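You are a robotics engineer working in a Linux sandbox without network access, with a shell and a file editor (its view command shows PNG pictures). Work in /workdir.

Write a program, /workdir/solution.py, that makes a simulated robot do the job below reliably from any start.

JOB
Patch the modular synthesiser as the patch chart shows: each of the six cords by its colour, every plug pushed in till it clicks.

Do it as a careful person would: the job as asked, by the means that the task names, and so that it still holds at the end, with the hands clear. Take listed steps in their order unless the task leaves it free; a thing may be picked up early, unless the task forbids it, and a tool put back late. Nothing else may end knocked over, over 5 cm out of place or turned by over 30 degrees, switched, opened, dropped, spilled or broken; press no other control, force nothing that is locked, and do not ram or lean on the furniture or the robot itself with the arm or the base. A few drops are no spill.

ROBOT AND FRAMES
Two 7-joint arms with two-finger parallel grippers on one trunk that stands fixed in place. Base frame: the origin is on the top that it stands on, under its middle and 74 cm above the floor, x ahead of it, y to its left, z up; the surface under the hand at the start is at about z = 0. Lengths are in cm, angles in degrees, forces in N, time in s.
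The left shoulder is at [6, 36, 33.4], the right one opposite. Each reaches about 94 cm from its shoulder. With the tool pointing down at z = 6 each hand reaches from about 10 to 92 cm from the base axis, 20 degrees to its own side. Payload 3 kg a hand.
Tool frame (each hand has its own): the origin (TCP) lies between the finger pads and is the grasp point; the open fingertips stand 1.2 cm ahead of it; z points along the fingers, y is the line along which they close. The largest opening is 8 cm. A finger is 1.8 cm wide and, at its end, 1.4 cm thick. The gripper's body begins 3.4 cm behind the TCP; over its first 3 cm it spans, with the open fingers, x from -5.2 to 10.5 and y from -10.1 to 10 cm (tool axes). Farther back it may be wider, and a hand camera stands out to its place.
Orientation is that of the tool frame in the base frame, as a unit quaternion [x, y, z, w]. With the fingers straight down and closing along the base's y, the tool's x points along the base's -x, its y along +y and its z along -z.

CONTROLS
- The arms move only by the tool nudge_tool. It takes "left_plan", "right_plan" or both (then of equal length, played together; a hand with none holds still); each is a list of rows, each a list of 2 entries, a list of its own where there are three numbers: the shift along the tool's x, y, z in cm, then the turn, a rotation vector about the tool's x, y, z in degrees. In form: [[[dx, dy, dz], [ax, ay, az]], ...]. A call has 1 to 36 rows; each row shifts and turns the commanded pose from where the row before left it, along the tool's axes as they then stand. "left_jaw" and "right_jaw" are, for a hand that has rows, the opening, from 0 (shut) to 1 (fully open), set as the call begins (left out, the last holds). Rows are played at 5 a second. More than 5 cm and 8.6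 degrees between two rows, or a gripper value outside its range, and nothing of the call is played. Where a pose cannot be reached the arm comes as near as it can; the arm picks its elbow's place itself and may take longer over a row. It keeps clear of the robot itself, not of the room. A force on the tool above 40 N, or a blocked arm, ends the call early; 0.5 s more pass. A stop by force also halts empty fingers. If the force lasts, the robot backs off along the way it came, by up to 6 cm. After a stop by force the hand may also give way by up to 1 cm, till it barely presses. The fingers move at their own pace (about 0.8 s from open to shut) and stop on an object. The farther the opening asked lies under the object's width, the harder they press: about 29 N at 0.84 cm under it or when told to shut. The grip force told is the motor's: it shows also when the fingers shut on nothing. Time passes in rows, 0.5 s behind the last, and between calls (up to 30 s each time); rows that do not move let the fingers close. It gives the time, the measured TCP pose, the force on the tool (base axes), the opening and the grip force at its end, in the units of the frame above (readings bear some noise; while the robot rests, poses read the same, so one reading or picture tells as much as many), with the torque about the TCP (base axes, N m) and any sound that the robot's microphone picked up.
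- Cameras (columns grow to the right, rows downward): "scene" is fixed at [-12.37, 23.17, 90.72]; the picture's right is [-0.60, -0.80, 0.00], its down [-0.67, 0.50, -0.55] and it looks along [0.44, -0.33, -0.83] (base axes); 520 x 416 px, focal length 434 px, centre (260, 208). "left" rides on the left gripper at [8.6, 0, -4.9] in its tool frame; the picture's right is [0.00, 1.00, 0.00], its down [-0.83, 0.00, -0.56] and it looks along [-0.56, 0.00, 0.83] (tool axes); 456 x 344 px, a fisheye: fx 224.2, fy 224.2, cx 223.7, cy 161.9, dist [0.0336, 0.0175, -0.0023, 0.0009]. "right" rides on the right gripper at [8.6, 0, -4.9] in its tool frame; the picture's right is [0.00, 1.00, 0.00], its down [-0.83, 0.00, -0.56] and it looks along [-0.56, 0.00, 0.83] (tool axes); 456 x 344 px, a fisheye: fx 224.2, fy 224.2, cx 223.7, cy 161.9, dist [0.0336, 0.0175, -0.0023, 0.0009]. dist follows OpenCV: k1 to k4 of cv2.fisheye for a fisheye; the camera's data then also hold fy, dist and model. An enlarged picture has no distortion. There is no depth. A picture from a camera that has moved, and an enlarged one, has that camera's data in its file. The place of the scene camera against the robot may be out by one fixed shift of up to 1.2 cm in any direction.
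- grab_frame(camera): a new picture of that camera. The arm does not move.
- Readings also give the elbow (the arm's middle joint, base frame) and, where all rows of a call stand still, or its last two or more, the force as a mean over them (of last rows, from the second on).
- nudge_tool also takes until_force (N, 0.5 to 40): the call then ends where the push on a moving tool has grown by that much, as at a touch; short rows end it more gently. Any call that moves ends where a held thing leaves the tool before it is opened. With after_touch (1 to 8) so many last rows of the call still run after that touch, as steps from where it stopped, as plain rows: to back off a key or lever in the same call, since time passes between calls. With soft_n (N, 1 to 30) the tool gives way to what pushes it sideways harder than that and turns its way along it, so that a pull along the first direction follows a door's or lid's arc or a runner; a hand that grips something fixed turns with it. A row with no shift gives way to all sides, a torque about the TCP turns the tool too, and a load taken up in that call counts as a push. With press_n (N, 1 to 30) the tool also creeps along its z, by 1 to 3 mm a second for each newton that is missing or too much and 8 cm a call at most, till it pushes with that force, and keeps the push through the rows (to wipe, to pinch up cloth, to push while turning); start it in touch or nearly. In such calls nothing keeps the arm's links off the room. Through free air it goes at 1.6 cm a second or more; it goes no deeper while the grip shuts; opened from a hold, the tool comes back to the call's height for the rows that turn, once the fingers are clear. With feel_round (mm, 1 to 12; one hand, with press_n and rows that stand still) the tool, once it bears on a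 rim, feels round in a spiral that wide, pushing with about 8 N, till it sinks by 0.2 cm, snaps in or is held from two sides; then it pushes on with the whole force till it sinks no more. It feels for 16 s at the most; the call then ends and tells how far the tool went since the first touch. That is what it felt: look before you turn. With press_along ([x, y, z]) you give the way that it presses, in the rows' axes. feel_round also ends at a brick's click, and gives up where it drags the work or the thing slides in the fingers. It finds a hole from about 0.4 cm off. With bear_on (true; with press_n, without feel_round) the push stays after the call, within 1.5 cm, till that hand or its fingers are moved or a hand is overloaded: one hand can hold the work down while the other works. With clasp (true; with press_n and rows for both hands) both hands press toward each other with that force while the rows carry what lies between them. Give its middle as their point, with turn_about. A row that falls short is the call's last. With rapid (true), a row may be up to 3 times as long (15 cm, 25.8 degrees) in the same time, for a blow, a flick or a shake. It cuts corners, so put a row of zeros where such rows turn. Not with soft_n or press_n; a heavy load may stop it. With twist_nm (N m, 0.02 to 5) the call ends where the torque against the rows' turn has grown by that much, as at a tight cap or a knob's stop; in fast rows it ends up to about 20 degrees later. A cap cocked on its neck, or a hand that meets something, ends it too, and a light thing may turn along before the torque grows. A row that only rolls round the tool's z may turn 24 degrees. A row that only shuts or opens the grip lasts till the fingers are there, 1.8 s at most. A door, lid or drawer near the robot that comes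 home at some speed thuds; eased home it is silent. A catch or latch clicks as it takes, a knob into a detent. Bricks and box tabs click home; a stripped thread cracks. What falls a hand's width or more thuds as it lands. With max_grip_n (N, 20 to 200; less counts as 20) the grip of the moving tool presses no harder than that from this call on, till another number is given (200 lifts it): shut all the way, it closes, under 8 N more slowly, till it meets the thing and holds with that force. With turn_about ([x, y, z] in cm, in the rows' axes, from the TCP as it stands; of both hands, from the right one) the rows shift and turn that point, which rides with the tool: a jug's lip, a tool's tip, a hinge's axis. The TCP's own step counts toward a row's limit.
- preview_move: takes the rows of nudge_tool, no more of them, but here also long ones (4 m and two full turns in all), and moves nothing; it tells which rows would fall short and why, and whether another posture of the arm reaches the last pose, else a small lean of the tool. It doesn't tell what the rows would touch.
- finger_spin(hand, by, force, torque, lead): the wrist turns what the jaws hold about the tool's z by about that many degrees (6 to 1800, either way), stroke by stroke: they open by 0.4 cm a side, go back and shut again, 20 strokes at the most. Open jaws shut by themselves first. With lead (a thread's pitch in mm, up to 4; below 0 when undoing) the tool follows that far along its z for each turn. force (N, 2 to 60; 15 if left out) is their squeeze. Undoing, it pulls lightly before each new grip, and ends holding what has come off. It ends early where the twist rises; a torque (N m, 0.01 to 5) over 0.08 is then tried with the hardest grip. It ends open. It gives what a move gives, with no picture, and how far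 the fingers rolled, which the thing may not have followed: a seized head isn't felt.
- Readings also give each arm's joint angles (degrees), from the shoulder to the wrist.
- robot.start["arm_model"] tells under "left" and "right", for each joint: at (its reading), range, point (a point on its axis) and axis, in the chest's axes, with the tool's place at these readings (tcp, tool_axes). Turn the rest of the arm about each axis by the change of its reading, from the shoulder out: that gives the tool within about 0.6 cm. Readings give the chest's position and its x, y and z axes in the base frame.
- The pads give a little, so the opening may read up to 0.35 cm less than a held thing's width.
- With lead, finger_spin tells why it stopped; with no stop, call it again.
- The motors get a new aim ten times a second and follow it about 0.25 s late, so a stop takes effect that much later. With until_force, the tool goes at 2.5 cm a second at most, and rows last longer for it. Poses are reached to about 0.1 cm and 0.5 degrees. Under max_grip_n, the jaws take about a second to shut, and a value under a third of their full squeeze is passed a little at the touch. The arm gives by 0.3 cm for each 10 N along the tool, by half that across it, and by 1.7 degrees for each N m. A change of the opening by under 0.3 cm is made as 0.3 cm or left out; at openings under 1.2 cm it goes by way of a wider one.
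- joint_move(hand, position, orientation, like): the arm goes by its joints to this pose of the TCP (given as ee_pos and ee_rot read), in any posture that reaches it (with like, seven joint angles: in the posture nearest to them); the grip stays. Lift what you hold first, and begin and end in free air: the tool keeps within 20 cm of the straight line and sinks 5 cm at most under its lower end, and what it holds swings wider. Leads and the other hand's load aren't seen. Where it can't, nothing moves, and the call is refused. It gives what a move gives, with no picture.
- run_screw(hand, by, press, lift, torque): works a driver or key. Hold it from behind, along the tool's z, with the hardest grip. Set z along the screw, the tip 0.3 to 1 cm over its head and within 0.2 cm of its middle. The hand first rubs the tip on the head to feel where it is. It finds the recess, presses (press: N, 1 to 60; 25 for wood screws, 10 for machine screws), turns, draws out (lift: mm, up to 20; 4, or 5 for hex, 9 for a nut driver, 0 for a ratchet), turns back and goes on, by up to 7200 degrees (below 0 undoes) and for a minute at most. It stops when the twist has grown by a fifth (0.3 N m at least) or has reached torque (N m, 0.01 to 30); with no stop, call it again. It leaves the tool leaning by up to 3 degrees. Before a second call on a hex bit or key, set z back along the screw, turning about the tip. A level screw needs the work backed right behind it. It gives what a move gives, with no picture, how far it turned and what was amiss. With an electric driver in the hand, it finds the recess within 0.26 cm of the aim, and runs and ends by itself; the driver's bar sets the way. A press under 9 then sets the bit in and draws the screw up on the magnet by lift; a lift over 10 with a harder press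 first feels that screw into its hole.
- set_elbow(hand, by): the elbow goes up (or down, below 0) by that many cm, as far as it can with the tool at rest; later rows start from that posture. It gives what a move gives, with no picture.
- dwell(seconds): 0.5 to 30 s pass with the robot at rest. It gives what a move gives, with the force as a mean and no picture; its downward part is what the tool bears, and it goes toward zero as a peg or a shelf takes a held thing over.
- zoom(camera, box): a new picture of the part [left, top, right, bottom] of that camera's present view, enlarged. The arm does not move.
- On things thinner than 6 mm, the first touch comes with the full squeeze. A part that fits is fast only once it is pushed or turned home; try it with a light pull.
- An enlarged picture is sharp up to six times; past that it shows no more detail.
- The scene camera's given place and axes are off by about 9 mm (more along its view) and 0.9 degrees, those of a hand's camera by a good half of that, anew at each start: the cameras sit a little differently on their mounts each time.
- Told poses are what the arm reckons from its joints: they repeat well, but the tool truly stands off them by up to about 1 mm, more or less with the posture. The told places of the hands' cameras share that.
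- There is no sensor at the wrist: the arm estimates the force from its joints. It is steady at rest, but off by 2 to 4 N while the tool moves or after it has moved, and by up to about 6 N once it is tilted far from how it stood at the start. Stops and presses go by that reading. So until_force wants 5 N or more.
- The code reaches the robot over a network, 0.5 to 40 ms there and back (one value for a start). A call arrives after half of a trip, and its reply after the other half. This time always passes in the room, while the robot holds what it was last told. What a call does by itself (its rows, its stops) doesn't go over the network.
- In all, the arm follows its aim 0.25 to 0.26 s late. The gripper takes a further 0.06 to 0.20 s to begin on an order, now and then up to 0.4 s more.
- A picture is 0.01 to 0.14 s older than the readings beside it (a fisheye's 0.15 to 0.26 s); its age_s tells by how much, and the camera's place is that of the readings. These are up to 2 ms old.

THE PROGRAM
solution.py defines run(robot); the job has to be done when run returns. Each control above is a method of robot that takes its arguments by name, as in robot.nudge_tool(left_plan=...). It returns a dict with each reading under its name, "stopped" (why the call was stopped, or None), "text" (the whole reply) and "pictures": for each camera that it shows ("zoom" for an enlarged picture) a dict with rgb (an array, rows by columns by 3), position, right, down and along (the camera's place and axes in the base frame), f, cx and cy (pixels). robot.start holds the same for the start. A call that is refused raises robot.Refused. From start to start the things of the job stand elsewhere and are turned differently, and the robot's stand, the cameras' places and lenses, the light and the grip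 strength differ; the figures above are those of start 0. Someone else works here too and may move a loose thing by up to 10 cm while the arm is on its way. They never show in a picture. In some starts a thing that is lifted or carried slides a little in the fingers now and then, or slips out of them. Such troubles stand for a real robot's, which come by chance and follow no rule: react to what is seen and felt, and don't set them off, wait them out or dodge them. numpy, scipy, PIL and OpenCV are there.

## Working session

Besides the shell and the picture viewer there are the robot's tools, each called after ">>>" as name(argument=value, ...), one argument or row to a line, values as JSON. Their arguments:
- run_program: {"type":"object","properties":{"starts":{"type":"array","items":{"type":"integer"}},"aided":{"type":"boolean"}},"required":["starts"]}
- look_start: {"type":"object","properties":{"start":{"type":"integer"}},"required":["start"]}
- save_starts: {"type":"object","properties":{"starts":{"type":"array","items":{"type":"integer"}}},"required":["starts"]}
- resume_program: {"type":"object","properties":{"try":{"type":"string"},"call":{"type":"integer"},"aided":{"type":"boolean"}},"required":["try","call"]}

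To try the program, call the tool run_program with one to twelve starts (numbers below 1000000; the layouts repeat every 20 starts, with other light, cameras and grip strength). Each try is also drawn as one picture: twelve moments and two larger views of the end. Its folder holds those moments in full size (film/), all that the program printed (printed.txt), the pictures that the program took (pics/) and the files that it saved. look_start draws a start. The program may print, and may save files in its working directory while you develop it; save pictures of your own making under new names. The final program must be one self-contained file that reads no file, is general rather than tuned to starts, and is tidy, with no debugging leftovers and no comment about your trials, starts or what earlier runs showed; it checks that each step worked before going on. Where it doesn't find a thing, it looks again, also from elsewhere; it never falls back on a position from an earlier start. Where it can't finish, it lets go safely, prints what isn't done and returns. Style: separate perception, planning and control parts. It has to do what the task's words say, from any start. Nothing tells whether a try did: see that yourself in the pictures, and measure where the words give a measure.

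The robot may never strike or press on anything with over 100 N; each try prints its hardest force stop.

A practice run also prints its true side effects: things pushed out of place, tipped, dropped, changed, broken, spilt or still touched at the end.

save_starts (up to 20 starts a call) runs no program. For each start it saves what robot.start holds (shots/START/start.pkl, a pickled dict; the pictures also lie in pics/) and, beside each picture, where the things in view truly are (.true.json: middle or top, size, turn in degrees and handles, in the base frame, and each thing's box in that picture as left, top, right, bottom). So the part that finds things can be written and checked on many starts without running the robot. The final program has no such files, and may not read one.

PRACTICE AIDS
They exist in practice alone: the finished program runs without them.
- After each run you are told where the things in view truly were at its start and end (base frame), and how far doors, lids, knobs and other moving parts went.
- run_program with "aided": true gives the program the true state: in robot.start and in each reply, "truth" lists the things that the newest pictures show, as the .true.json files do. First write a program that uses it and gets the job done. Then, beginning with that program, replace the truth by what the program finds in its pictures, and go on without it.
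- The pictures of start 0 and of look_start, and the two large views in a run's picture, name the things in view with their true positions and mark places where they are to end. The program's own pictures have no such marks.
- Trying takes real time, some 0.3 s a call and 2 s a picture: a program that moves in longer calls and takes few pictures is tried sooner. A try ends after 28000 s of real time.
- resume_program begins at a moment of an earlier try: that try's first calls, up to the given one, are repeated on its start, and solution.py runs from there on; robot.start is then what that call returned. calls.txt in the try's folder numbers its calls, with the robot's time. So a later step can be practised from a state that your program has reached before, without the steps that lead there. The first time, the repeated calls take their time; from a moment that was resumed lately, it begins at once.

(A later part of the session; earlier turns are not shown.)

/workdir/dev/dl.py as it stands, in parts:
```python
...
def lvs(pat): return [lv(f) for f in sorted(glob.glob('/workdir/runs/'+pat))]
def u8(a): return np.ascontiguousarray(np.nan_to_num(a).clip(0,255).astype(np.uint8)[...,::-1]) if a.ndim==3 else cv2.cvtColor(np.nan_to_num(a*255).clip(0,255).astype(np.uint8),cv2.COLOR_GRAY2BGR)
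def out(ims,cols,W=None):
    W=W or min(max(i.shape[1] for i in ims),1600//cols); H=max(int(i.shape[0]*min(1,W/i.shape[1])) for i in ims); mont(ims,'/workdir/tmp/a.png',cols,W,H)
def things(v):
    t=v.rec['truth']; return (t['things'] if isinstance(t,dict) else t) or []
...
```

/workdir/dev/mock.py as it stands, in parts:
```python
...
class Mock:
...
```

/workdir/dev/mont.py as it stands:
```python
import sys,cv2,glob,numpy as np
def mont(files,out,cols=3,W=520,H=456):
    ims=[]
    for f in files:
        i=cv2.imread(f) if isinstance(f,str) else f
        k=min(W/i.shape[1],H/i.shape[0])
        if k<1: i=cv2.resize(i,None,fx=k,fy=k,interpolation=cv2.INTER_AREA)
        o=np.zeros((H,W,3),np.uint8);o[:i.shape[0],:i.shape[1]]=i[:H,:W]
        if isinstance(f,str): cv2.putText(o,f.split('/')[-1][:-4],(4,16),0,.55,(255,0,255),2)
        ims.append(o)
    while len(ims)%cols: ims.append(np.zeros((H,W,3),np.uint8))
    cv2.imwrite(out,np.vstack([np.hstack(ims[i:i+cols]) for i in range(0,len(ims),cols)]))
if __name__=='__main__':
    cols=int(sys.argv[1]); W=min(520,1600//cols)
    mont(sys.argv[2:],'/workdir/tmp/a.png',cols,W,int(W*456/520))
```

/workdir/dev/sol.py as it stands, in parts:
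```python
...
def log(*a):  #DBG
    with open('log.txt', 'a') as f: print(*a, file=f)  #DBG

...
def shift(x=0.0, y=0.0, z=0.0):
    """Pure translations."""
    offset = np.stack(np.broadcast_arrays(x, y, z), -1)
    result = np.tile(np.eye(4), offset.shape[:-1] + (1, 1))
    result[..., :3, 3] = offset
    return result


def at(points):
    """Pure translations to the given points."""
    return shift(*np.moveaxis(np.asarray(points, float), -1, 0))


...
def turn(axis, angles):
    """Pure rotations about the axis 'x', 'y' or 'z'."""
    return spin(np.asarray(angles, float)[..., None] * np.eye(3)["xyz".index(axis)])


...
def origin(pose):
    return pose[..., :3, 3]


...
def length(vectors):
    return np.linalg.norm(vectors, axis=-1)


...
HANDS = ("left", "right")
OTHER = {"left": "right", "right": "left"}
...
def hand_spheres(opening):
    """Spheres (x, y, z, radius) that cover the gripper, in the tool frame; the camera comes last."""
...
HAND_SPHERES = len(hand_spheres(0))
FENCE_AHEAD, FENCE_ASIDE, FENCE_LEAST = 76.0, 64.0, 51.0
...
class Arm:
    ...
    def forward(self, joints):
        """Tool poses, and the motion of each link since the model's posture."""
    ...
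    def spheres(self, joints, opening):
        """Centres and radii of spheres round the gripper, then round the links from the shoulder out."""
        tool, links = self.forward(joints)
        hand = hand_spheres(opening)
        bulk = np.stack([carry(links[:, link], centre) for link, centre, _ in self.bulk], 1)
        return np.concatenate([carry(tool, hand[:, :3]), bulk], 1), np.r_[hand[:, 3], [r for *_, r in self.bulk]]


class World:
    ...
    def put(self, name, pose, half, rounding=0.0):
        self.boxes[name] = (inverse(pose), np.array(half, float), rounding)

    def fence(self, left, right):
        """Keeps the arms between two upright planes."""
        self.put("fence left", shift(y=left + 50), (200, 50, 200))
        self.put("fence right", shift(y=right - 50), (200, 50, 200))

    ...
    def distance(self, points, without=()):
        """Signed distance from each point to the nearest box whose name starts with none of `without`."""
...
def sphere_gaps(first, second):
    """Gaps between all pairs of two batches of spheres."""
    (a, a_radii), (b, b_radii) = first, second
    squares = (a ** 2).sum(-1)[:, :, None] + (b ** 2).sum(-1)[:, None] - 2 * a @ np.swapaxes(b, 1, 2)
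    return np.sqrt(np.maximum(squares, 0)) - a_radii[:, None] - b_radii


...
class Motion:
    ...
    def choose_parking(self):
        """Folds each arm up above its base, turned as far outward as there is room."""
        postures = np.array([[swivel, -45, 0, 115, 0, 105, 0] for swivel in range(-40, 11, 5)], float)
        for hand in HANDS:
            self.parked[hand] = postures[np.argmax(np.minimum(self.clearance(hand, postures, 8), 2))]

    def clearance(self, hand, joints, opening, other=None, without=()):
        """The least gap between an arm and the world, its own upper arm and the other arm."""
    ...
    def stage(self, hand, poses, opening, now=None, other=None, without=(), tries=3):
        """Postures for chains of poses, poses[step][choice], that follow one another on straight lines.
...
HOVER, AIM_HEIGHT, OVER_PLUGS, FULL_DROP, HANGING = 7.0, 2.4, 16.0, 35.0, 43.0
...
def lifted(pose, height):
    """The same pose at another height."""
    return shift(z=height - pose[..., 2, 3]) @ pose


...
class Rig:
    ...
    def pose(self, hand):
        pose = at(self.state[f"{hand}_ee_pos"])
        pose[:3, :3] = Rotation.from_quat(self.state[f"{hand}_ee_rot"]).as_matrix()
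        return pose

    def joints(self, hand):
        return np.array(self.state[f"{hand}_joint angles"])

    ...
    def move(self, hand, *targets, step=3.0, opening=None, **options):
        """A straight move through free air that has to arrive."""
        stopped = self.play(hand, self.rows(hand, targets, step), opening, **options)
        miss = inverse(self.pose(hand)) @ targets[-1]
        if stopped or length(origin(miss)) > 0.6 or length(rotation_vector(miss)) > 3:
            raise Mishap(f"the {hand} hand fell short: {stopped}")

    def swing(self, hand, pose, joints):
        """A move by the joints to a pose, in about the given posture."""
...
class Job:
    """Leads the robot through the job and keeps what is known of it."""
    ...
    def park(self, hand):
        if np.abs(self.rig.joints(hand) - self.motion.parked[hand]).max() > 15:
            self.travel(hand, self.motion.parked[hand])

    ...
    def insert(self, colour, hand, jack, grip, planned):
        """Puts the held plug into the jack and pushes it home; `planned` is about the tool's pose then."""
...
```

```bash
cd /workdir; cat dev/build.sh dev/dl.py dev/show.py dev/t2.py dev/mock.py; ls runs/016_start22; tail -40 runs/016_start22/log.txt | cut -c1-260
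```

```text
#!/bin/bash
# build.sh [final] : concatenates dev/src into solution.py
cd /workdir
if [ "$1" = final ]; then cat dev/src/*.py | grep -v '#DBG' | sed -E "s/, tag=('[^']*'|f'[^']*'|tag)//" > solution.py; else cat dev/src/*.py "$@" > solution.py; fi
python3 -m py_compile solution.py && cp solution.py dev/sol.py
import sys;sys.path.insert(0,'/workdir/dev')
from sol import *
import sol,glob
from mont import mont
sol.log=print
def rec(f): return pickle.load(open(f,'rb'))
def lv(f):
    r=rec(f); v=View(r['picture'],r['pose']); v.rec=r; v.name=f.split('/')[-2][4:]+'/'+f.split('/')[-1][:-4]; return v
def lvs(pat): return [lv(f) for f in sorted(glob.glob('/workdir/runs/'+pat))]
def u8(a): return np.ascontiguousarray(np.nan_to_num(a).clip(0,255).astype(np.uint8)[...,::-1]) if a.ndim==3 else cv2.cvtColor(np.nan_to_num(a*255).clip(0,255).astype(np.uint8),cv2.COLOR_GRAY2BGR)
def out(ims,cols,W=None):
    W=W or min(max(i.shape[1] for i in ims),1600//cols); H=max(int(i.shape[0]*min(1,W/i.shape[1])) for i in ims); mont(ims,'/workdir/tmp/a.png',cols,W,H)
def things(v):
    t=v.rec['truth']; return (t['things'] if isinstance(t,dict) else t) or []
def draw_fit(crop=None):
    (placed,pose),traces,good=fit_plug.last; k=0; ims=[]
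    for v,(P,F,N,W) in zip(placed,traces):
        o=u8(v.rgb.astype(float)); px=v.project(carry(pose,P)); tip=v.project(carry(pose,[[0,0,1.2],[0,0,0]]))
        z=1
        if crop: 
            c=v.project(carry(pose,[0,0,-1.])); h=crop*v.focal[0]/length(origin(pose)-v.eye); z=200/h
            o=cv2.warpAffine(o,np.array([[z,0,200-z*c[0]],[0,z,200-z*c[1]]]),(400,400),flags=cv2.INTER_CUBIC); px,F,tip=[(a-c)*z+200 for a in (px,F,tip)]
        for a,b in zip(px,F):
            cv2.circle(o,tuple((a*8).astype(int)),10,(255,255,255),-1,cv2.LINE_AA,3); cv2.circle(o,tuple((b*8).astype(int)),8,(0,255,0) if good[k] else (255,0,255),-1,cv2.LINE_AA,3); k+=1
        cv2.circle(o,tuple((tip[0]*8).astype(int)),16,(0,0,255),-1,cv2.LINE_AA,3)
        ims.append(o)
    return ims
import sys,pickle,cv2,numpy as np
sys.path.insert(0,'/workdir/dev')
from mont import mont
cols=int(sys.argv[1]); ims=[]
for f in sys.argv[2:]:
    if f.endswith('.pkl'):
        i=np.ascontiguousarray(pickle.load(open(f,'rb'))['picture']['rgb'][:,:,::-1])
        cv2.putText(i,f.split('start')[-1][:-4],(4,20),0,.7,(255,0,255),2)
    else: i=cv2.imread(f)
    ims.append(i)
W=min(520,1600//cols); H=max(int(i.shape[0]*min(1,W/i.shape[1])) for i in ims)
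mont(ims,'/workdir/tmp/a.png',cols,W,H)
import sys;sys.path.insert(0,'/workdir/dev')
import sol,mock,time,json,glob,pickle,numpy as np,traceback
from sol import *
VERB=int(sys.argv[1])
def lg(*a):
    s=' '.join(map(str,a))
    if VERB>1 and not s.startswith('   shot') or VERB==1 and not s.startswith(('   t=','   shot','  p','  h','  o','  aim','  known','  RES','   holes')) or s.startswith('MISHAP'): print(s)
sol.log=lg
L=pickle.load(open('/workdir/dev/layouts.pkl','rb'))
def truth(n):
    P={c:[] for c in CORD_COLOURS}; panel=L[n][0]
    for f in glob.glob(f'/workdir/shots/{n}/pics/*.true.json'):
        t=json.load(open(f)); T=t['things'] if isinstance(t,dict) else t
        for x in T:
            if x['name'].endswith('patch plug'):
                c=x['name'].split()[0]; p=np.array(x['centre']); a=np.radians(x['yaw']+90); d=np.array([np.cos(a),np.sin(a),0])
                if d@(origin(panel)-p)*0+d[1]*(origin(panel)[1]-p[1])<0: d=-d
                q=frame(p+1.4*d,d,UP)
                if all(length(origin(q)-origin(o))>1 for o in P[c]): P[c].append(q)
    return P
PATCH={'red':['KEYS PITCH','OSCILLATOR PITCH'],'yellow':['KEYS GATE','ENVELOPE GATE'],'blue':['OSCILLATOR TRIANGLE','FILTER INPUT'],'green':['WOBBLE SINE','FILTER SWEEP'],'orange':['FILTER OUT','AMPLIFIER INPUT'],'purple':['ENVELOPE OUT','AMPLIFIER LEVEL']}
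for n in map(int,sys.argv[2:]):
    panel,chart=L[n]; P=truth(n); R=mock.Mock(sol,n); cur={}
    for c,(x,y) in dict(red=(-18,27),yellow=(-5,28),blue=(9,29),green=(-16,-27),orange=(-6,-28),purple=(7,-27)).items():
        if not P[c]: P[c]=[frame(carry(panel,(x+d,y,-4.4)),(0,-np.sign(y),0),UP) for d in (-2,2)]
    sol.find_panel=lambda v:panel; sol.find_chart=lambda v:chart; sol.calibrate=lambda v,p:(np.eye(4),p)
    sol.refine_chart=lambda v,c:(c,1); sol.read_chart=lambda v,c:PATCH; sol.tint=lambda v,c:c
    sol.find_plugs=lambda v,c,pts:[p for p in P[c] if len(pts) and length(pts-origin(p)).min()<1.5]
    sol.fit_plug=lambda v,c,p,*a,**k:(p,1.); sol.refine_panel=lambda v,p,j,t:(p,True)
    sol.Rig.heard_click=lambda s:True; sol.pickle=type('x',(),dict(dump=staticmethod(lambda *a:0)))
    def U(p): # U-shaped cord behind a pair of plugs
        a=p[0]; b=p[1] if len(p)>1 else a@shift(y=4*(1 if (a@shift(y=4))[0,3]<a[0,3] else -1))
        C=[lifted(q@shift(z=-z),.2) for q in (a,b) for z in np.arange(6,17,1.5)]
        return C+[lifted(between(a,b,.5)@shift(z=-18.5)@turn('x',90),.2)]
    C={c:U(P[c]) for c in P}
    sol.find_cord=lambda v,c,pts:[p for p in C[c] if len(pts) and length(pts-origin(p)).min()<1]
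    job=Job(R); costs=[]
    def ho(colour,plan,anchor):
        costs.append(f'{plan.pick.hand[0]}{plan.cost:.0f}'); R.held=1.08
        P[colour][:]=[plan.landing] if plan.landing is not None else []; C[colour]=[]
        return Job.hand_over(job,colour,plan,anchor)
    def rs(colour,grasp,pick,st,anchor):
        costs.append(f"({pick.hand[0]}{'c' if grasp.drop else 'b'}{pick.cost:.0f},{st.cost:.0f})"); R.held=.3 if grasp.drop else 1.08
        Job.restage(job,colour,grasp,pick,st,anchor); R.held=1.08
        a,b=origin(st.poses[0]),origin(st.poses[-1])
        P[colour][:]=[frame(np.r_[a[:2],.6],(a-b)*[1,1,0],UP) if grasp.drop else st.poses[-1]@inverse(grasp.hold)]; C[colour]=[]
    job.restage=rs; job.hand_over=ho; R.held=1.08
    t=time.time()
    try:
        job.survey()
        for c in job.order():
            try:
                for _ in range(6):
                    if any(j not in job.seated for j in PATCH[c]): job.plug_in(c)
            except Mishap as e:
                costs.append(f'[{c}: {e}]'); R.held=1.08
                for h in HANDS: R.q[h]=job.motion.parked[h].copy()
                job.rig.call('dwell',seconds=1)
            job.lying.pop(c); job.cords.pop(c); costs.append('|')
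    except Mishap as e: print('survey',e)
    print(n,origin(panel)[1].round(),' '.join(costs),'sim',round(R.t),'cpu',round(time.time()-t),flush=True)
import pickle,numpy as np,copy
from scipy.spatial.transform import Rotation
class Refused(Exception): pass
class Mock:
    Refused=Refused
    def __init__(s,sol,n):
        s.sol=sol; s.start=pickle.load(open(f'/workdir/shots/{n}/start.pkl','rb')); st=s.start
        s.arms={h:sol.Arm(st['arm_model'][h],np.array(st['chest position']),np.random.default_rng(0)) for h in sol.HANDS}
        s.q={h:np.array(st[h+'_joint angles']) for h in sol.HANDS}; s.w={h:8. for h in sol.HANDS}; s.t=0; s.calls=0
    def T(s,h): return s.arms[h].forward(s.q[h][None])[0][0]
    def reply(s,stopped=None,text=''):
        r=dict(stopped=stopped,text=text,time_s=round(s.t,1),pictures={}); s.calls+=1
        for h in s.q:
            T=s.T(h); r[h+'_ee_pos']=list(T[:3,3]); r[h+'_ee_rot']=list(Rotation.from_matrix(T[:3,:3]).as_quat()); r[h+'_joint angles']=list(s.q[h]); r[h+'_width']=s.w[h]; r[h+'_force']=[0,0,0]; r[h+'_grip_force']=0
        return r
    def nudge_tool(s,**k):
        for h in s.q:
            if h+'_plan' not in k: continue
            rows=k[h+'_plan']; assert 1<=len(rows)<=36
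            if h+'_jaw' in k: s.w[h]=max(k[h+'_jaw']*8,getattr(s,'held',1.07))
            T=s.T(h)
            for d,a in rows:
                assert np.linalg.norm(d)<=5 and np.linalg.norm(a)<=8.6
                T=T@s.sol.at(d)@s.sol.spin(a); s.q[h]=s.arms[h].solve(T[None],s.q[h][None],5)[0][0]; s.t+=.2
        s.t+=.5
        return s.reply()
    def joint_move(s,hand,position,orientation,like):
        T=s.sol.at(position); T[:3,:3]=Rotation.from_quat(orientation).as_matrix()
        q,ok=s.arms[hand].solve(T[None],np.array([like]),4)
        if not ok[0]: raise Refused('ik')
        s.t+=1+np.abs(q[0]-s.q[hand]).max()/50; s.q[hand]=q[0]; return s.reply()
    def dwell(s,seconds): s.t+=seconds; return s.reply()
    def grab_frame(s,camera): return dict(pictures={camera:s.start['pictures'][camera]})
    def zoom(s,camera,box): return dict(pictures={'zoom':s.start['pictures'][camera]})
calls.txt
film
film.png
log.txt
pics
printed.txt
solution.py
v001_survey_left.pkl
v002_survey_right.pkl
v003_spot_left.pkl
v004_spot_left.pkl
v005_spot_right.pkl
v006_spot_right.pkl
v007_cal_left.pkl
v008_cal_left.pkl
v009_cal_left.pkl
v010_cal_left.pkl
v011_cal_right.pkl
v012_cal_right.pkl
v013_cal_right.pkl
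v014_cal_right.pkl
v015_chart_right.pkl
v016_pick_left.pkl
v017_spot_left.pkl
v018_pick_right.pkl
v019_offer_right.pkl
v020_offer_left.pkl
   t=72.1 joint_move left p [ 25.29 -13.99  47.97] F [-1.3  3.   0.5] w 1.04 q [ 70  -5  -1 102  -1  82 -65]  
   t=73.4 joint_move left p [ 17.53 -27.79  43.  ] F [-0.4  2.3  1.3] w 1.04 q [ 66  17  17  82  -5  82 -79]  
   t=83.7 nudge_tool left p [ 38.61 -21.19   5.35] F [-1.   1.7  1.2] w 1.04 q [ 52  42   9 101 -10  37 -96]  
   t=85.7 nudge_tool left p [ 38.5  -20.84   1.47] F [0.8 2.1 1.9] w 1.04 q [ 52  46   8 100 -11  35 -95]  
   t=87.0 nudge_tool left p [ 38.51 -20.84   1.47] F [0.4 2.1 1. ] w 2.54 q [ 52  46   8 100 -11  35 -94]  
   t=88.0 nudge_tool left p [ 38.54 -20.86   5.35] F [-1.   1.9 -0.1] w 2.54 q [ 51  42  10 102 -11  38 -95]  
   t=89.5 joint_move left p [ 32.26 -22.46  31.56] F [1.5 0.3 2.7] w 2.54 q [ 67  15   4 104 -26  60 -92]  
   shot v017_spot_left
   plug [ 40.24 -20.54   0.6 ] 15.0 1.18
   plug [ 34.22 -14.01   0.6 ] 68.0 1.29
   plug [ 30.42 -12.81   0.6 ] 68.0 1.25
   plug [44.99 -9.69  0.6 ] 120.0 1.15
   plug [ 41.59 -11.69   0.6 ] 120.0 1.1
  known {'red': ([([20.3, 35.1], -120), ([23.9, 33.3], -120)], 30), 'yellow': ([([32.8, 43.6], -98), ([29.0, 44.0], -98)], 19), 'blue': ([([47.4, 31.2], -90), ([51.4, 31.0], -90)], 24), 'green': ([([40.2, -20.5], 15)], 14), 'orange': ([([34.2, -14.0], 68), ([3
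   plan right pick 1.5
     try FILTER SWEEP landing 0.4 [ 36.71 -20.14] insertion 0.0 handover 1.5 [39.56 -3.72 23.26] [ 0.02 -0.81 -0.58]
   plan left pick 0.3
PLAN green 3.5 right FILTER SWEEP 90.5 (array([ 36.71, -20.14,   0.6 ]), np.float64(-80.0))
   t=94.0 joint_move left p [45.33 21.47 50.13] F [0.4 2.3 1.1] w 2.54 q [ 18 -26   6 121 -11  84 -35]  
   t=96.3 joint_move left p [26.87 53.51 62.63] F [-0.3  1.6  0.5] w 2.54 q [-39 -45  -1 115  -1 105   1]  
   t=100.2 joint_move right p [ 48.41 -11.44  13.57] F [ 0.5 -0.6 -0.6] w 7.99 q [  -2   13   32  137  -23   36 -125]  
   t=101.6 joint_move right p [ 40.34 -20.55   8.4 ] F [-0.4  0.9 -0.2] w 7.99 q [ -29    8   48  159  -23   16 -155]  
   shot v018_pick_right
   plug [ 39.84 -20.54   0.6 ] 15.0 1.3
   fit [-0.   -0.07 -0.01  2.13  0.12  0.    0.    0.  ] good 0.35 60 sd [0.05 0.02 0.07 0.59 1.24]
  pick green right None [ 39.81 -20.47   0.6 ] 17.1 vs planned [-0.43  0.07 -0.  ]
   t=104.2 nudge_tool right p [ 39.86 -20.41   3.57] F [-0.7 -0.5 -0.6] w 2.45 q [ -13   19   26  155  -48   11 -136]  
   t=105.7 nudge_tool right p [ 39.94 -20.45   1.42] F [ 0.7  0.  -0.4] w 2.45 q [  -7   24   20  152  -56    9 -131]  
   t=107.0 nudge_tool right p [ 39.94 -20.45   1.43] F [ 0.6  0.2 -0.2] w 1.06 q [  -7   24   20  152  -56    9 -131]  
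   t=108.0 nudge_tool right p [ 39.97 -20.42   3.43] F [ 0.3  0.9 -1. ] w 1.06 q [ -12   20   26  155  -49   11 -136]  
   t=111.9 nudge_tool right p [ 40.41 -20.57  43.03] F [ 0.2 -0.1 -1.2] w 1.06 q [ -19  -41   33  135   21   82 -191]  
   t=114.6 joint_move right p [ 36.92 -26.41  43.02] F [-0.4  0.2 -1.3] w 1.06 q [ -10  -42    5  145   37   89 -105]  
   t=123.3 nudge_tool right p [39.9  -6.03 22.65] F [-1.4 -0.1 -2. ] w 1.06 q [   6  -11   29  150   64   42 -108]  
   t=124.6 nudge_tool left p [26.9  53.51 62.63] F [0.2 1.  0.5] w 4.54 q [-38 -45  -1 115  -1 105   1]  
   t=127.7 joint_move left p [39.5  -0.6  29.16] F [1.8 2.2 1. ] w 4.54 q [ 44 -13  -3 148  88  35  61]  
   shot v019_offer_right
   shot v020_offer_left
   fit [ 0.04 -0.    0.06 -0.02 -2.77  0.09  0.02 -0.03] good 0.24 66 sd [0.13 0.02 0.13 0.44 3.05]
  offered [ 0.04 -0.    0.06] [-0.02 -2.77  0.  ] 0.24242424242424243
MISHAP the plug sits badly in the fingers
```

```bash
cd /workdir; cat > dev/t8.py <<'E'
from dl import *
V=lvs('016_start22/v0[12]*offer*')
for v in V:
    print(v.name,v.rgb.shape,v.focal)
    for t in things(v): 
        if 'green' in t['name']: print(t)
out([cv2.resize(u8(v.rgb.astype(float)),(700,700)) for v in V],2)
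E
cd dev; python3 t8.py; grep -h -E "MISHAP|RESULT|offered|held" ../runs/016*/log.txt | cut -c1-200
```

```text
start22/v019_offer_right (456, 456, 3) [624.5 624.5]
{'name': 'green patch cord', 'centre': [37.8, -3.3, 12.7], 'corners': [[37.5, -13.8, 1.9], [39.8, 0.6, 21.7], [35.9, 0.5, 13.1], [37.5, -13.8, 1.9]], 'top_z': 25.0}
{'name': 'green patch plug', 'centre': [37.1, -16.1, 1.0], 'size': [1.2, 1.2, 5.2], 'yaw': -161.0, 'tilt': 69, 'foot_top_z': [-0.7, 2.7]}
{'name': 'green patch plug', 'centre': [39.8, -4.6, 22.7], 'size': [1.2, 1.2, 5.2], 'yaw': 60.0, 'tilt': 50, 'foot_top_z': [20.5, 25.0]}
start22/v020_offer_left (456, 456, 3) [1273.2 1273.2]
{'name': 'green patch cord', 'centre': [37.8, -3.3, 12.7], 'corners': [[37.5, -13.8, 1.9], [39.8, 0.6, 21.7], [35.9, 0.5, 13.1], [37.5, -13.8, 1.9]], 'top_z': 25.0}
{'name': 'green patch plug', 'centre': [37.1, -16.1, 1.0], 'size': [1.2, 1.2, 5.2], 'yaw': -161.0, 'tilt': 69, 'foot_top_z': [-0.7, 2.7]}
{'name': 'green patch plug', 'centre': [39.8, -4.6, 22.7], 'size': [1.2, 1.2, 5.2], 'yaw': 60.0, 'tilt': 50, 'foot_top_z': [20.5, 25.0]}
MISHAP the fingers closed on something else
  offered [ 0.04 -0.    0.06] [-0.02 -2.77  0.  ] 0.24242424242424243
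MISHAP the plug sits badly in the fingers
MISHAP the fingers closed on something else
MISHAP joint_move was refused: it found no way there; nothing moved
```

View /workdir/tmp/a.png

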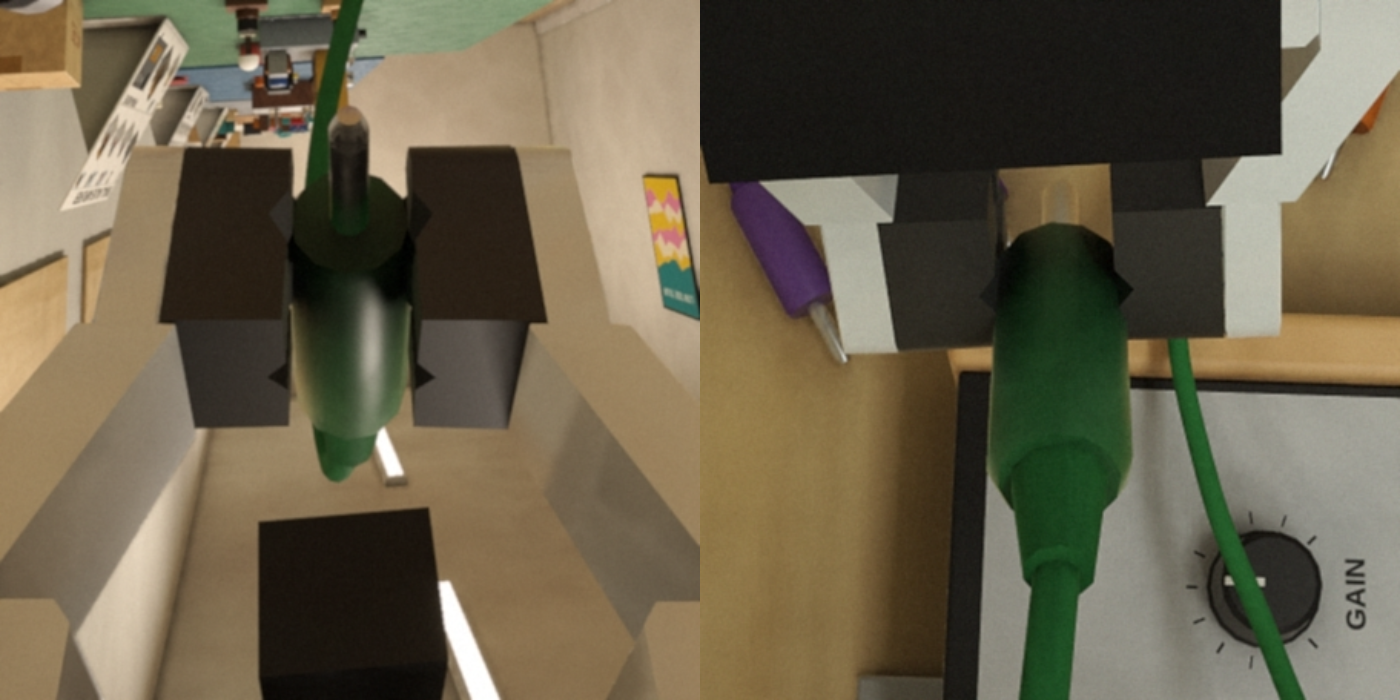

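```bash
cd /workdir; for s in 20 25 27; do echo == $s; tail -14 runs/016_start$s/log.txt | cut -c1-230; done; tail -3 runs/016_start27/calls.txt | cut -c1-600
```

```text
== 20
   t=50.3 joint_move right p [ 40.27 -19.62  41.82] F [-0.8  2.6  0.3] w 8.01 q [ 28 -49  -2 157  -7  45  18]  
   shot v015_chart_right
chart [ 54.2  -16.32   0.  ] 14.899999999999999 0.9368977680342867
patch {'red': ['KEYS PITCH', 'OSCILLATOR PITCH'], 'yellow': ['KEYS GATE', 'ENVELOPE GATE'], 'blue': ['OSCILLATOR TRIANGLE', 'FILTER INPUT'], 'green': ['WOBBLE SINE', 'FILTER SWEEP'], 'orange': ['FILTER OUT', 'AMPLIFIER INPUT'], 'p
   plan right pick inf
   plan left pick inf
   restage right drop 25.019660296672722 [ 16.19 -56.95] [ 0.04  0.53 -0.85] costs 4.8 0.8 2.0 [38.2  21.68] [18.3  23.82] ['right', 'left']
   t=55.3 joint_move right p [ 15.87 -60.5    7.44] F [-0.1  1.9 -0.3] w 8.01 q [-42   5 -30 159  19  48   5]  
   shot v016_pick_right
  pick green right 25.019660296672722 [ 16.73 -57.03   0.2 ] 85.1 vs planned [ 0.54 -0.07  0.  ]
   t=57.8 nudge_tool right p [ 16.65 -58.06   3.36] F [-0.4 -0.6 -0.3] w 2.55 q [-48  13 -20 161  29  40   0]  
   t=59.3 nudge_tool right p [ 16.73 -56.95   1.54] F [-0.5 -0.3  4. ] w 2.52 q [-48  16 -17 161  34  37  -4]  
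   t=60.8 nudge_tool right p [ 16.73 -56.95   1.54] F [0.4 0.8 1.8] w 0.12 q [-48  16 -17 161  34  37  -4]  
MISHAP the fingers closed on something else
== 25
   t=48.7 joint_move right p [ 32.34 -15.99  39.08] F [1.7 1.5 0. ] w 8.0 q [ 45 -52   9 161 -37  61  14]  
   shot v015_chart_right
chart [ 49.05 -19.2    0.  ] 9.899999999999999 0.9428986505570456
patch {'red': ['KEYS PITCH', 'OSCILLATOR PITCH'], 'yellow': ['KEYS GATE', 'ENVELOPE GATE'], 'blue': ['OSCILLATOR TRIANGLE', 'FILTER INPUT'], 'green': ['WOBBLE SINE', 'FILTER SWEEP'], 'orange': ['FILTER OUT', 'AMPLIFIER INPUT'], 'p
   plan right pick inf
   plan left pick inf
   restage right drop 27.181881625649744 [ 22.77 -51.19] [-0.37  0.38 -0.85] costs 4.6 0.8 0.6 [ 31.59 -67.04] [ 41.03 -47.45] ['right', 'left']
   t=53.6 joint_move right p [ 25.26 -53.78   7.42] F [2.1 2.3 0.1] w 8.0 q [-31   5 -12 159   3  48   0]  
   shot v016_pick_right
  pick green right 27.181881625649744 [ 23.22 -51.2    0.2 ] 131.5 vs planned [ 0.45 -0.02  0.  ]
   t=56.1 nudge_tool right p [ 23.95 -51.89   3.37] F [ 1.4  2.2 -0.6] w 2.46 q [-37  12  -5 161   6  40   0]  
   t=57.6 nudge_tool right p [ 23.14 -51.16   1.51] F [1.4 2.9 0.6] w 2.46 q [-38  15  -4 162   8  35  -2]  
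   t=59.1 nudge_tool right p [ 23.14 -51.16   1.52] F [1.4 3.1 1.3] w 0.06 q [-38  15  -4 162   8  35  -2]  
MISHAP the fingers closed on something else
== 27
   shot v013_cal_right
   t=45.3 nudge_tool right p [31.54  7.1  16.06] F [ 0.1  0.1 -0.2] w 7.99 q [ 34   9  25 137  -6  35  60]  
   shot v014_cal_right
calibrate [0.267, -0.062, 0.216, -0.296, 0.098, -0.239, -0.354, 0.415, -0.898] 41 [0.11 0.2 ] [33.44 -7.02  5.  ]
   t=49.0 joint_move right p [46.79 -7.01 41.75] F [ 0.4  1.  -0.3] w 7.99 q [ 32 -22   6 136 -19  46  43]  
   shot v015_chart_right
chart [58.92 -5.08  0.  ] 1.7000000000000002 0.9326529402998901
patch {'red': ['KEYS PITCH', 'OSCILLATOR PITCH'], 'yellow': ['KEYS GATE', 'ENVELOPE GATE'], 'blue': ['OSCILLATOR TRIANGLE', 'FILTER INPUT'], 'green': ['WOBBLE SINE', 'FILTER SWEEP'], 'orange': ['FILTER OUT', 'AMPLIFIER INPUT'], 'p
   plan right pick inf
   plan left pick inf
   restage left drop 30.200975745219942 [ 26.78 -37.7 ] [ 0. -0. -1.] costs 2.1 2.1 9.0 [43.74 26.92] [51.16  3.93] ['right', 'left']
   t=53.6 joint_move right p [ 26.9  -53.51  62.63] F [ 1.1  1.7 -0.7] w 7.99 q [-39 -45  -1 115   0 105   1]  
   t=56.4 joint_move left p [47.81  7.41 52.04] F [ 2.   0.  -0.1] w 7.99 q [ 26 -10  10 102  -5  87 -56]  
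MISHAP joint_move was refused: it found no way there; nothing moved
42 50.0 s zoom
43 53.6 s joint_move
44 56.4 s joint_move
```

```bash
cd /workdir; cat > dev/e5.py <<'E'


def run(robot):
    job = Job(robot); rig, M, W = job.rig, job.motion, job.world
    rng = np.random.default_rng(int(abs(robot.start['left_ee_pos'][0]) * 1000))
    for hand in HANDS:
        rig.move(hand, lifted(rig.pose(hand), max(HANGING, rig.pose(hand)[2, 3])), step=4.5, opening=8)
    W.put("unseen things", shift(40), (25, 90, 9)); W.put("unseen chart", shift(68), (22, 90, 31))
    ext = [M.arms[h].spheres(rig.joints(h)[None], 8) for h in HANDS]
    l, r = (max(FENCE_LEAST, (abs(c[0, :, 1]) + ra).max() + 1) for c, ra in ext)
    W.fence(l, -r); M.choose_parking()
    for h in HANDS: job.park(h)
    def gaps(hand, Q):
        c, r = M.arms[hand].spheres(Q, 8); out = {}
        up = np.zeros(len(r), bool); up[HAND_SPHERES:HAND_SPHERES + 3] = True
        for name in W.boxes:
            if 'post' in name or 'foot' in name or 'column' in name:
                d = W.distance(c, [n for n in W.boxes if n != name and not name.startswith(n)]) - r
                if name.startswith(hand): d[:, up] = 99
                out[name.replace(hand, 'own').replace(OTHER[hand], 'other')] = (d.min(1), d.argmin(1))
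        g = sphere_gaps((c, r), M.arms[OTHER[hand]].spheres(rig.joints(OTHER[hand])[None], 8))
        out['other arm'] = (g.min((1, 2)), g.min(2).argmin(1) * 100 + g.min(1).argmin(1))
        g = sphere_gaps((c[:, :HAND_SPHERES], r[:HAND_SPHERES]), (c[:, up], r[up]))
        out['self'] = (g.min((1, 2)), g.min(2).argmin(1))
        return out
    data = []
    for hand in HANDS:
        job.park(OTHER[hand]); arm = M.arms[hand]; n = 0
        for it in range(200):
            if n >= 45: break
            P = at(rng.uniform([10, -50, 12], [42, 50, 45], (300, 3))) @ turn('z', rng.uniform(0, 360, 300)) @ turn('y', rng.uniform(110, 180, 300)) @ turn('z', rng.uniform(0, 360, 300))
            J, C = M.stage(hand, [P], 8, rig.joints(hand), rig.joints(OTHER[hand]))
            ok = np.isfinite(C); J, P = J[0][ok], P[ok]
            G = gaps(hand, J); g = np.min([v[0] for v in G.values()], 0)
            for k in np.flatnonzero(g < (7 if it % 2 else 30))[:25]:
                a, b = rig.joints(hand), J[k]; s = np.linspace(0, 1, 40)[:, None]; Q = a + s * (b - a)
                path = origin(arm.forward(Q)[0]); dev = length(path - path[0] - s * (path[-1] - path[0])).max()
                if dev > 16 or M.clearance(hand, Q, 8, rig.joints(OTHER[hand])).min() < 0 or path[:, 2].min() < min(path[0, 2], path[-1, 2]) - 3.5: continue
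                if M.clearance(hand, Q, 8, None, ('post', 'left', 'right')).min() < 1.5: continue
                GP = gaps(hand, Q)
                try:
                    rig.swing(hand, P[k], b); res = 'ok %d' % np.abs(rig.joints(hand) - b).max()
                except Mishap as e: res = str(e)
                e = min(G, key=lambda n: G[n][0][k]); p = min(GP, key=lambda n: GP[n][0].min())
                log('R', hand, res[:60], '| end', e, round(G[e][0][k], 1), G[e][1][k], '| path', p, round(GP[p][0].min(), 1), GP[p][1][GP[p][0].argmin()], GP[p][0].argmin(), '| dev', round(dev), 'len', round(length(path[-1] - path[0])), 'dq', round(np.abs(b - a).max()))
                data.append(dict(hand=hand, a=a, b=b, other=rig.joints(OTHER[hand]), res=res, got=rig.joints(hand))); n += 1
                break
    pickle.dump(data, open('data.pkl', 'wb'))
E
dev/build.sh dev/e5.py; mkdir -p tmp/m; cd tmp/m; rm -f log.txt; timeout 500 python3 -c "
import sys;sys.path.insert(0,'/workdir/dev')
import sol,mock,time
t=time.time();sol.run(mock.Mock(sol,7));print(time.time()-t)"; grep ^R log.txt | head -10;  grep -c ^R log.txt
```

```text
24.490671396255493
R left ok 0 | end post 10.5 31 | path post 10.5 31 39 | dev 13 len 61 dq 58
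R left ok 0 | end post 1.5 30 | path post 1.5 30 39 | dev 6 len 32 dq 134
R left ok 0 | end other arm 8.9 1303 | path post 1.7 30 0 | dev 9 len 40 dq 224
R left ok 0 | end post 4.4 28 | path post 4.4 28 39 | dev 15 len 55 dq 151
R left ok 0 | end own column 16.2 27 | path post 4.4 28 0 | dev 6 len 31 dq 73
R left ok 0 | end other column 2.1 17 | path other column 2.1 17 39 | dev 5 len 41 dq 149
R left ok 0 | end post 8.2 30 | path other column 2.1 17 0 | dev 2 len 18 dq 44
R left ok 1 | end post 3.4 31 | path post 3.4 31 39 | dev 3 len 26 dq 236
R left ok 0 | end post clamp 8.8 23 | path post 3.4 31 0 | dev 4 len 35 dq 77
R left ok 0 | end other column 2.9 21 | path other column 2.9 21 39 | dev 5 len 47 dq 186
72
```

>>> run_program(
  starts=[27,26,28,29],
)

```text
start 27: the program ran to its end; ended at 235 s after 70 calls; force stops 0; side effects: none; picture: runs/017_start27/film.png
truly, at the start (base frame, cm): red patch cord middle [22.9, 29.7, 0.2]; red patch plug middle [16.7, 20.6, 0.6], turned 157.0 degrees; red patch plug middle [20.4, 19.0, 0.6], turned 156.0 degrees; yellow patch cord middle [37.1, 33.1, 0.2]; yellow patch plug middle [30.3, 24.5, 0.6], turned -28.0 degrees; yellow patch plug middle [33.8, 22.6, 0.6], turned -29.0 degrees; blue patch cord middle [49.4, 26.8, 0.2]; blue patch plug middle [45.0, 16.7, 0.6], turned 167.0 degrees; blue patch plug middle [48.9, 15.8, 0.6], turned -14.0 degrees; green patch cord middle [26.9, -41.0, 0.4]; green patch plug middle [20.0, -32.6, 0.6], turned -151.0 degrees; green patch plug middle [23.5, -30.6, 0.6], turned -154.0 degrees; orange patch cord middle [29.4, -45.6, 0.6]; orange patch plug middle [30.1, -34.1, 0.6], turned -19.0 degrees; orange patch plug middle [33.9, -35.9, 0.6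], turned -14.0 degrees; purple patch cord middle [35.4, -44.1, 0.2]
truly, at the end (base frame, cm): red patch cord middle [22.9, 29.7, 0.2]; red patch plug middle [16.7, 20.6, 0.6], turned 157.0 degrees; red patch plug middle [20.4, 19.0, 0.6], turned 156.0 degrees; yellow patch cord middle [37.1, 33.1, 0.2]; yellow patch plug middle [30.3, 24.5, 0.6], turned -28.0 degrees; yellow patch plug middle [33.8, 22.6, 0.6], turned -29.0 degrees; blue patch cord middle [49.4, 26.8, 0.2]; blue patch plug middle [45.0, 16.7, 0.6], turned 167.0 degrees; blue patch plug middle [48.9, 15.8, 0.6], turned -14.0 degrees; green patch cord middle [26.9, -41.0, 0.4]; green patch plug middle [20.0, -32.6, 0.6], turned -151.0 degrees; green patch plug middle [23.5, -30.6, 0.6], turned -154.0 degrees; orange patch cord middle [29.4, -45.6, 0.6]; orange patch plug middle [30.1, -34.1, 0.6], turned -19.0 degrees; orange patch plug middle [33.9, -35.9, 0.6], turned -14.0 degrees; purple patch cord middle [35.4, -44.1, 0.2]

start 26: the program ran to its end; ended at 221 s after 57 calls; force stops 0; side effects: none; picture: runs/017_start26/film.png
truly, at the start (base frame, cm): red patch cord middle [23.0, 30.1, 0.2]; red patch plug middle [22.2, 19.1, 0.6], turned -173.0 degrees; red patch plug middle [26.1, 19.6, 0.6], turned -174.0 degrees; yellow patch cord middle [34.2, 30.5, 0.2]; yellow patch plug middle [30.5, 20.4, 0.6], turned -15.0 degrees; yellow patch plug middle [34.2, 19.3, 0.6], turned 172.0 degrees; blue patch cord middle [38.8, 33.1, 0.4]; blue patch plug middle [43.1, 22.8, 0.6], turned 28.0 degrees; blue patch plug middle [46.0, 25.0, 0.6], turned 32.0 degrees; green patch cord middle [22.5, -36.0, 0.2]; green patch plug middle [19.8, -25.3, 0.6], turned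 3.0 degrees; green patch plug middle [23.9, -25.1, 0.6], turned -176.0 degrees; orange patch cord middle [31.1, -45.6, 0.2]; orange patch plug middle [28.0, -35.1, 0.6], turned 6.0 degrees; orange patch plug middle [32.0, -34.6, 0.6], turned 6.0 degrees; purple patch cord middle [44.3, -49.3, 0.2]
truly, at the end (base frame, cm): red patch cord middle [23.0, 30.1, 0.2]; red patch plug middle [22.2, 19.1, 0.6], turned -173.0 degrees; red patch plug middle [26.1, 19.6, 0.6], turned -174.0 degrees; yellow patch cord middle [34.2, 30.5, 0.2]; yellow patch plug middle [30.5, 20.4, 0.6], turned -15.0 degrees; yellow patch plug middle [34.2, 19.3, 0.6], turned 172.0 degrees; blue patch cord middle [38.8, 33.1, 0.4]; blue patch plug middle [43.1, 22.8, 0.6], turned 28.0 degrees; blue patch plug middle [46.0, 25.0, 0.6], turned 32.0 degrees; green patch cord middle [22.5, -36.0, 0.2]; green patch plug middle [19.8, -25.3, 0.6], turned 3.0 degrees; green patch plug middle [23.9, -25.1, 0.6], turned -176.0 degrees; purple patch cord middle [44.3, -49.3, 0.2]; purple patch plug middle [40.1, -39.0, 0.6], turned 11.0 degrees; purple patch plug middle [44.0, -38.2, 0.6], turned 11.0 degrees; modular synthesiser glide knob middle [36.2, 10.0, 5.8], turned to 135.0 degrees (shut 0.0, open 270.0)
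truly, parts that move: modular synthesiser glide knob turns from 0 (shut) to 270 (open) degrees: 135 at the start, 135 to 135 on the way, 135 at the end

start 28: the program ran to its end; ended at 317 s after 92 calls; force stops 0; side effects: none; picture: runs/017_start28/film.png
truly, at the start (base frame, cm): red patch cord middle [10.6, 16.3, 0.2]; red patch plug middle [9.9, 5.3, 0.6], turned -172.0 degrees; red patch plug middle [13.9, 5.8, 0.6], turned -173.0 degrees; yellow patch cord middle [21.7, 14.4, 0.2]; yellow patch plug middle [20.3, 3.5, 0.6], turned 3.0 degrees; yellow patch plug middle [24.3, 3.7, 0.6], turned 2.0 degrees; blue patch cord middle [41.3, 23.5, 0.2]; blue patch plug middle [39.1, 12.7, 0.6], turned 179.0 degrees; blue patch plug middle [43.1, 12.6, 0.6], turned -1.0 degrees; green patch cord middle [21.4, -53.1, 0.4]; green patch plug middle [16.0, -43.4, 0.6], turned 16.0 degrees; green patch plug middle [20.0, -42.4, 0.6], turned 17.0 degrees; orange patch cord middle [24.9, -53.5, 0.3]; orange patch plug middle [26.0, -42.4, 0.6], turned 164.0 degrees; orange patch plug middle [29.7, -43.6, 0.6], turned 165.0 degrees; purple patch cord middle [52.5, -46.3, 0.2]
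truly, at the end (base frame, cm): yellow patch cord middle [21.7, 14.4, 0.2]; yellow patch plug middle [20.3, 3.5, 0.6], turned 3.0 degrees; yellow patch plug middle [24.3, 3.7, 0.6], turned 2.0 degrees; blue patch cord middle [41.3, 23.5, 0.2]; blue patch plug middle [39.1, 12.7, 0.6], turned 179.0 degrees; blue patch plug middle [43.1, 12.6, 0.6], turned -1.0 degrees; green patch cord middle [21.4, -53.1, 0.4]; orange patch cord middle [24.9, -53.5, 0.3]; orange patch plug middle [26.0, -42.4, 0.6], turned 164.0 degrees; orange patch plug middle [29.7, -43.6, 0.6], turned 165.0 degrees; purple patch cord middle [52.5, -46.3, 0.2]; purple patch plug middle [44.1, -39.1, 0.6], turned 39.0 degrees; purple patch plug middle [47.3, -36.6, 0.6], turned 39.0 degrees; modular synthesiser glide knob middle [36.2, 0.0, 5.8], turned to 135.0 degrees (shut 0.0, open 270.0)
truly, parts that move: modular synthesiser glide knob turns from 0 (shut) to 270 (open) degrees: 135 at the start, 135 to 135 on the way, 135 at the end

start 29: the program ran to its end; ended at 186 s after 59 calls; force stops 0; side effects: none; picture: runs/017_start29/film.png
truly, at the start (base frame, cm): red patch cord middle [23.0, 19.9, 0.2]; red patch plug middle [17.7, 10.2, 0.6], turned 162.0 degrees; red patch plug middle [21.5, 9.0, 0.6], turned 162.0 degrees; yellow patch cord middle [30.7, 20.1, 0.2]; yellow patch plug middle [28.0, 9.4, 0.6], turned -4.0 degrees; yellow patch plug middle [32.0, 9.1, 0.6], turned -5.0 degrees; blue patch cord middle [49.5, 16.2, 0.2]; blue patch plug middle [42.6, 7.6, 0.6], turned 152.0 degrees; blue patch plug middle [46.1, 5.7, 0.6], turned -29.0 degrees; green patch cord middle [20.0, -54.4, 0.2]; green patch plug middle [12.3, -46.5, 0.6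], turned 34.0 degrees; green patch plug middle [15.6, -44.3, 0.6], turned -146.0 degrees; orange patch cord middle [23.4, -46.2, 0.2]; orange patch plug middle [17.8, -36.7, 0.6], turned 20.0 degrees; orange patch plug middle [21.5, -35.3, 0.6], turned 20.0 degrees; purple patch cord middle [51.3, -52.1, 0.2]
truly, at the end (base frame, cm): red patch cord middle [23.0, 19.9, 0.2]; red patch plug middle [17.7, 10.2, 0.6], turned 162.0 degrees; red patch plug middle [21.5, 9.0, 0.6], turned 162.0 degrees; yellow patch cord middle [30.7, 20.1, 0.2]; yellow patch plug middle [28.0, 9.4, 0.6], turned -4.0 degrees; yellow patch plug middle [32.0, 9.1, 0.6], turned -5.0 degrees; blue patch cord middle [49.5, 16.2, 0.2]; blue patch plug middle [42.6, 7.6, 0.6], turned 152.0 degrees; blue patch plug middle [46.1, 5.7, 0.6], turned -29.0 degrees; green patch cord middle [20.0, -54.4, 0.2]; green patch plug middle [12.3, -46.5, 0.6], turned 34.0 degrees; green patch plug middle [15.6, -44.3, 0.6], turned -146.0 degrees; orange patch cord middle [23.4, -46.2, 0.2]; orange patch plug middle [17.8, -36.7, 0.6], turned 20.0 degrees; orange patch plug middle [21.5, -35.3, 0.6], turned 20.0 degrees; purple patch cord middle [51.3, -52.1, 0.2]
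```

```bash
cd /workdir; cat runs/017*/log.txt | grep ^R | grep -vc " ok "; cat runs/017*/log.txt | grep -c ^R; cat runs/017*/log.txt | grep ^R | grep -v " ok " | sed 's/joint_move was refused: //' | cut -c1-150 | sort -k10 | head -70
```

```text
13
255
R right it found no way there; nothing moved | end other column 0.2 0 | path other column 0.2 0 39 | dev 2 len 30 dq 170
R left it found no way there; nothing moved | end other column 0.3 32 | path other column 0.3 32 39 | dev 3 len 27 dq 65
R left it found no way there; nothing moved | end other column 0.7 0 | path other column 0.7 0 39 | dev 2 len 23 dq 122
R left it found no way there; nothing moved | end other column 0.8 32 | path other column 0.8 32 39 | dev 5 len 50 dq 152
R right it found no way there; nothing moved | end other column 1.5 13 | path other column 1.5 13 39 | dev 16 len 51 dq 108
R right it found no way there; nothing moved | end other column 2.0 13 | path post 1.9 29 33 | dev 3 len 27 dq 73
R left it found no way there; nothing moved | end other column 2.4 17 | path other column 2.4 17 39 | dev 12 len 47 dq 87
R left it found no way there; nothing moved | end post 0.0 31 | path post 0.0 31 39 | dev 1 len 8 dq 68
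R left it found no way there; nothing moved | end post 0.3 31 | path post 0.3 31 39 | dev 4 len 16 dq 98
R left it found no way there; nothing moved | end post 0.7 31 | path post 0.7 31 39 | dev 3 len 29 dq 38
R right it found no way there; nothing moved | end post 1.8 30 | path post 1.8 30 39 | dev 6 len 21 dq 95
R right it found no way there; nothing moved | end post 2.2 28 | path post 2.2 28 39 | dev 2 len 18 dq 121
R left it found no way there; nothing moved | end post 3.2 29 | path post 3.2 29 39 | dev 3 len 35 dq 105
```

```bash
cd /workdir; cat runs/017*/log.txt | grep ^R | grep " ok " | awk -F'|' '{print $1 "|" $2 "|" $3}' | sed 's/other column/ocol/g; s/other arm/oarm/g; s/own column/wcol/g; s/post clamp/clamp/g; s/other foot/ofoot/g; s/own foot/wfoot/g' | awk '$8<4 {print $7,$8,$9,"dq",$4}' | sort -k1,1 -k2,2n | awk '{printf "%s; ", $0}'; echo; cat runs/017*/log.txt | grep ^R | grep " ok " | awk '{print $4}' | sort -n | uniq -c | tr '\n' ';'; python3 - <<'E'
import sys;sys.path.insert(0,'/workdir/dev')
from sol import *
print(list(enumerate(hand_spheres(8).tolist())))
E
```

```text
oarm 0.5 24 dq 0; oarm 1.3 2006 dq 4; oarm 1.4 2003 dq 4; oarm 1.8 2023 dq 5; oarm 2.1 2000 dq 1; oarm 2.2 3200 dq 2; oarm 2.3 2023 dq 0; oarm 2.9 2006 dq 5; oarm 3.9 3212 dq 1; ocol 0.2 12 dq 5; ocol 0.5 20 dq 0; ocol 0.7 12 dq 1; ocol 1.7 12 dq 0; ocol 1.9 3 dq 1; ocol 2.3 0 dq 1; ocol 3.7 3 dq 1; ocol 3.8 23 dq 0; post 0.1 28 dq 1; post 0.1 28 dq 1; post 0.2 29 dq 3; post 0.4 31 dq 7; post 0.5 31 dq 0; post 0.6 29 dq 1; post 0.6 30 dq 3; post 0.7 31 dq 0; post 0.7 31 dq 1; post 0.8 31 dq 0; post 0.9 32 dq 5; post 1.0 31 dq 0; post 1.0 31 dq 20; post 1.3 30 dq 2; post 1.3 31 dq 7; post 1.4 27 dq 0; post 1.4 29 dq 0; post 1.4 31 dq 0; post 1.5 31 dq 0; post 1.5 31 dq 0; post 1.6 31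 dq 3; post 1.7 31 dq 0; post 1.8 20 dq 4; post 1.8 29 dq 2; post 1.8 31 dq 5; post 1.9 28 dq 0; post 1.9 31 dq 0; post 2.1 31 dq 5; post 2.2 31 dq 4; post 2.4 29 dq 0; post 2.4 31 dq 5; post 2.4 31 dq 6; post 2.6 31 dq 6; post 2.7 27 dq 3; post 2.7 31 dq 6; post 2.8 31 dq 0; post 2.8 31 dq 5; post 2.9 27 dq 2; post 2.9 30 dq 2; post 3.0 27 dq 3; post 3.0 31 dq 1; post 3.0 31 dq 8; post 3.0 31 dq 9; post 3.2 23 dq 0; post 3.2 31 dq 0; post 3.2 31 dq 3; post 3.3 31 dq 0; post 3.4 30 dq 0; post 3.4 31 dq 0; post 3.4 31 dq 4; post 3.4 32 dq 1; post 3.5 27 dq 2; post 3.5 31 dq 1; post 3.5 32 dq 10; post 3.6 31 dq 2; post 3.7 23 dq 7; post 3.8 29 dq 0; post 3.9 27 dq 2; post 3.9 32 dq 2; self 3.7 0 dq 0; wcol 1.2 0 dq 0; wcol 2.3 0 dq 0; wcol 3.8 23 dq 1; 
     76 0;     48 1;     37 2;     23 3;     22 4;     16 5;      4 6;      6 7;      1 8;      2 9;      4 10;      1 11;      1 18;      1 20;[(0, [0.0, -4.65, 0.25, 0.95]), (1, [0.0, -5.0, -1.2, 1.1]), (2, [0.0, -5.5, -2.6, 1.3]), (3, [0.0, 4.65, 0.25, 0.95]), (4, [0.0, 5.0, -1.2, 1.1]), (5, [0.0, 5.5, -2.6, 1.3]), (6, [0.0, -8.4, -5.5, 2.4]), (7, [0.0, -5.6, -5.5, 2.4]), (8, [0.0, -2.8, -5.5, 2.4]), (9, [0.0, 0.0, -5.5, 2.4]), (10, [0.0, 2.8000000000000007, -5.5, 2.4]), (11, [0.0, 5.600000000000001, -5.5, 2.4]), (12, [0.0, 8.4, -5.5, 2.4]), (13, [0.0, -7.0, -8.0, 3.4]), (14, [0.0, -3.5, -8.0, 3.4]), (15, [0.0, 0.0, -8.0, 3.4]), (16, [0.0, 3.5, -8.0, 3.4]), (17, [0.0, 7.0, -8.0, 3.4]), (18, [0.0, 0.0, -13.0, 5.2]), (19, [0.0, 0.0, -18.0, 5.2]), (20, [0.0, 0.0, -23.0, 5.2]), (21, [-3.5, 0.0, -7.3, 2.6]), (22, [5.0, 0.0, -8.0, 1.8]), (23, [8.6, 0.0, -5.2, 2.5])]
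```

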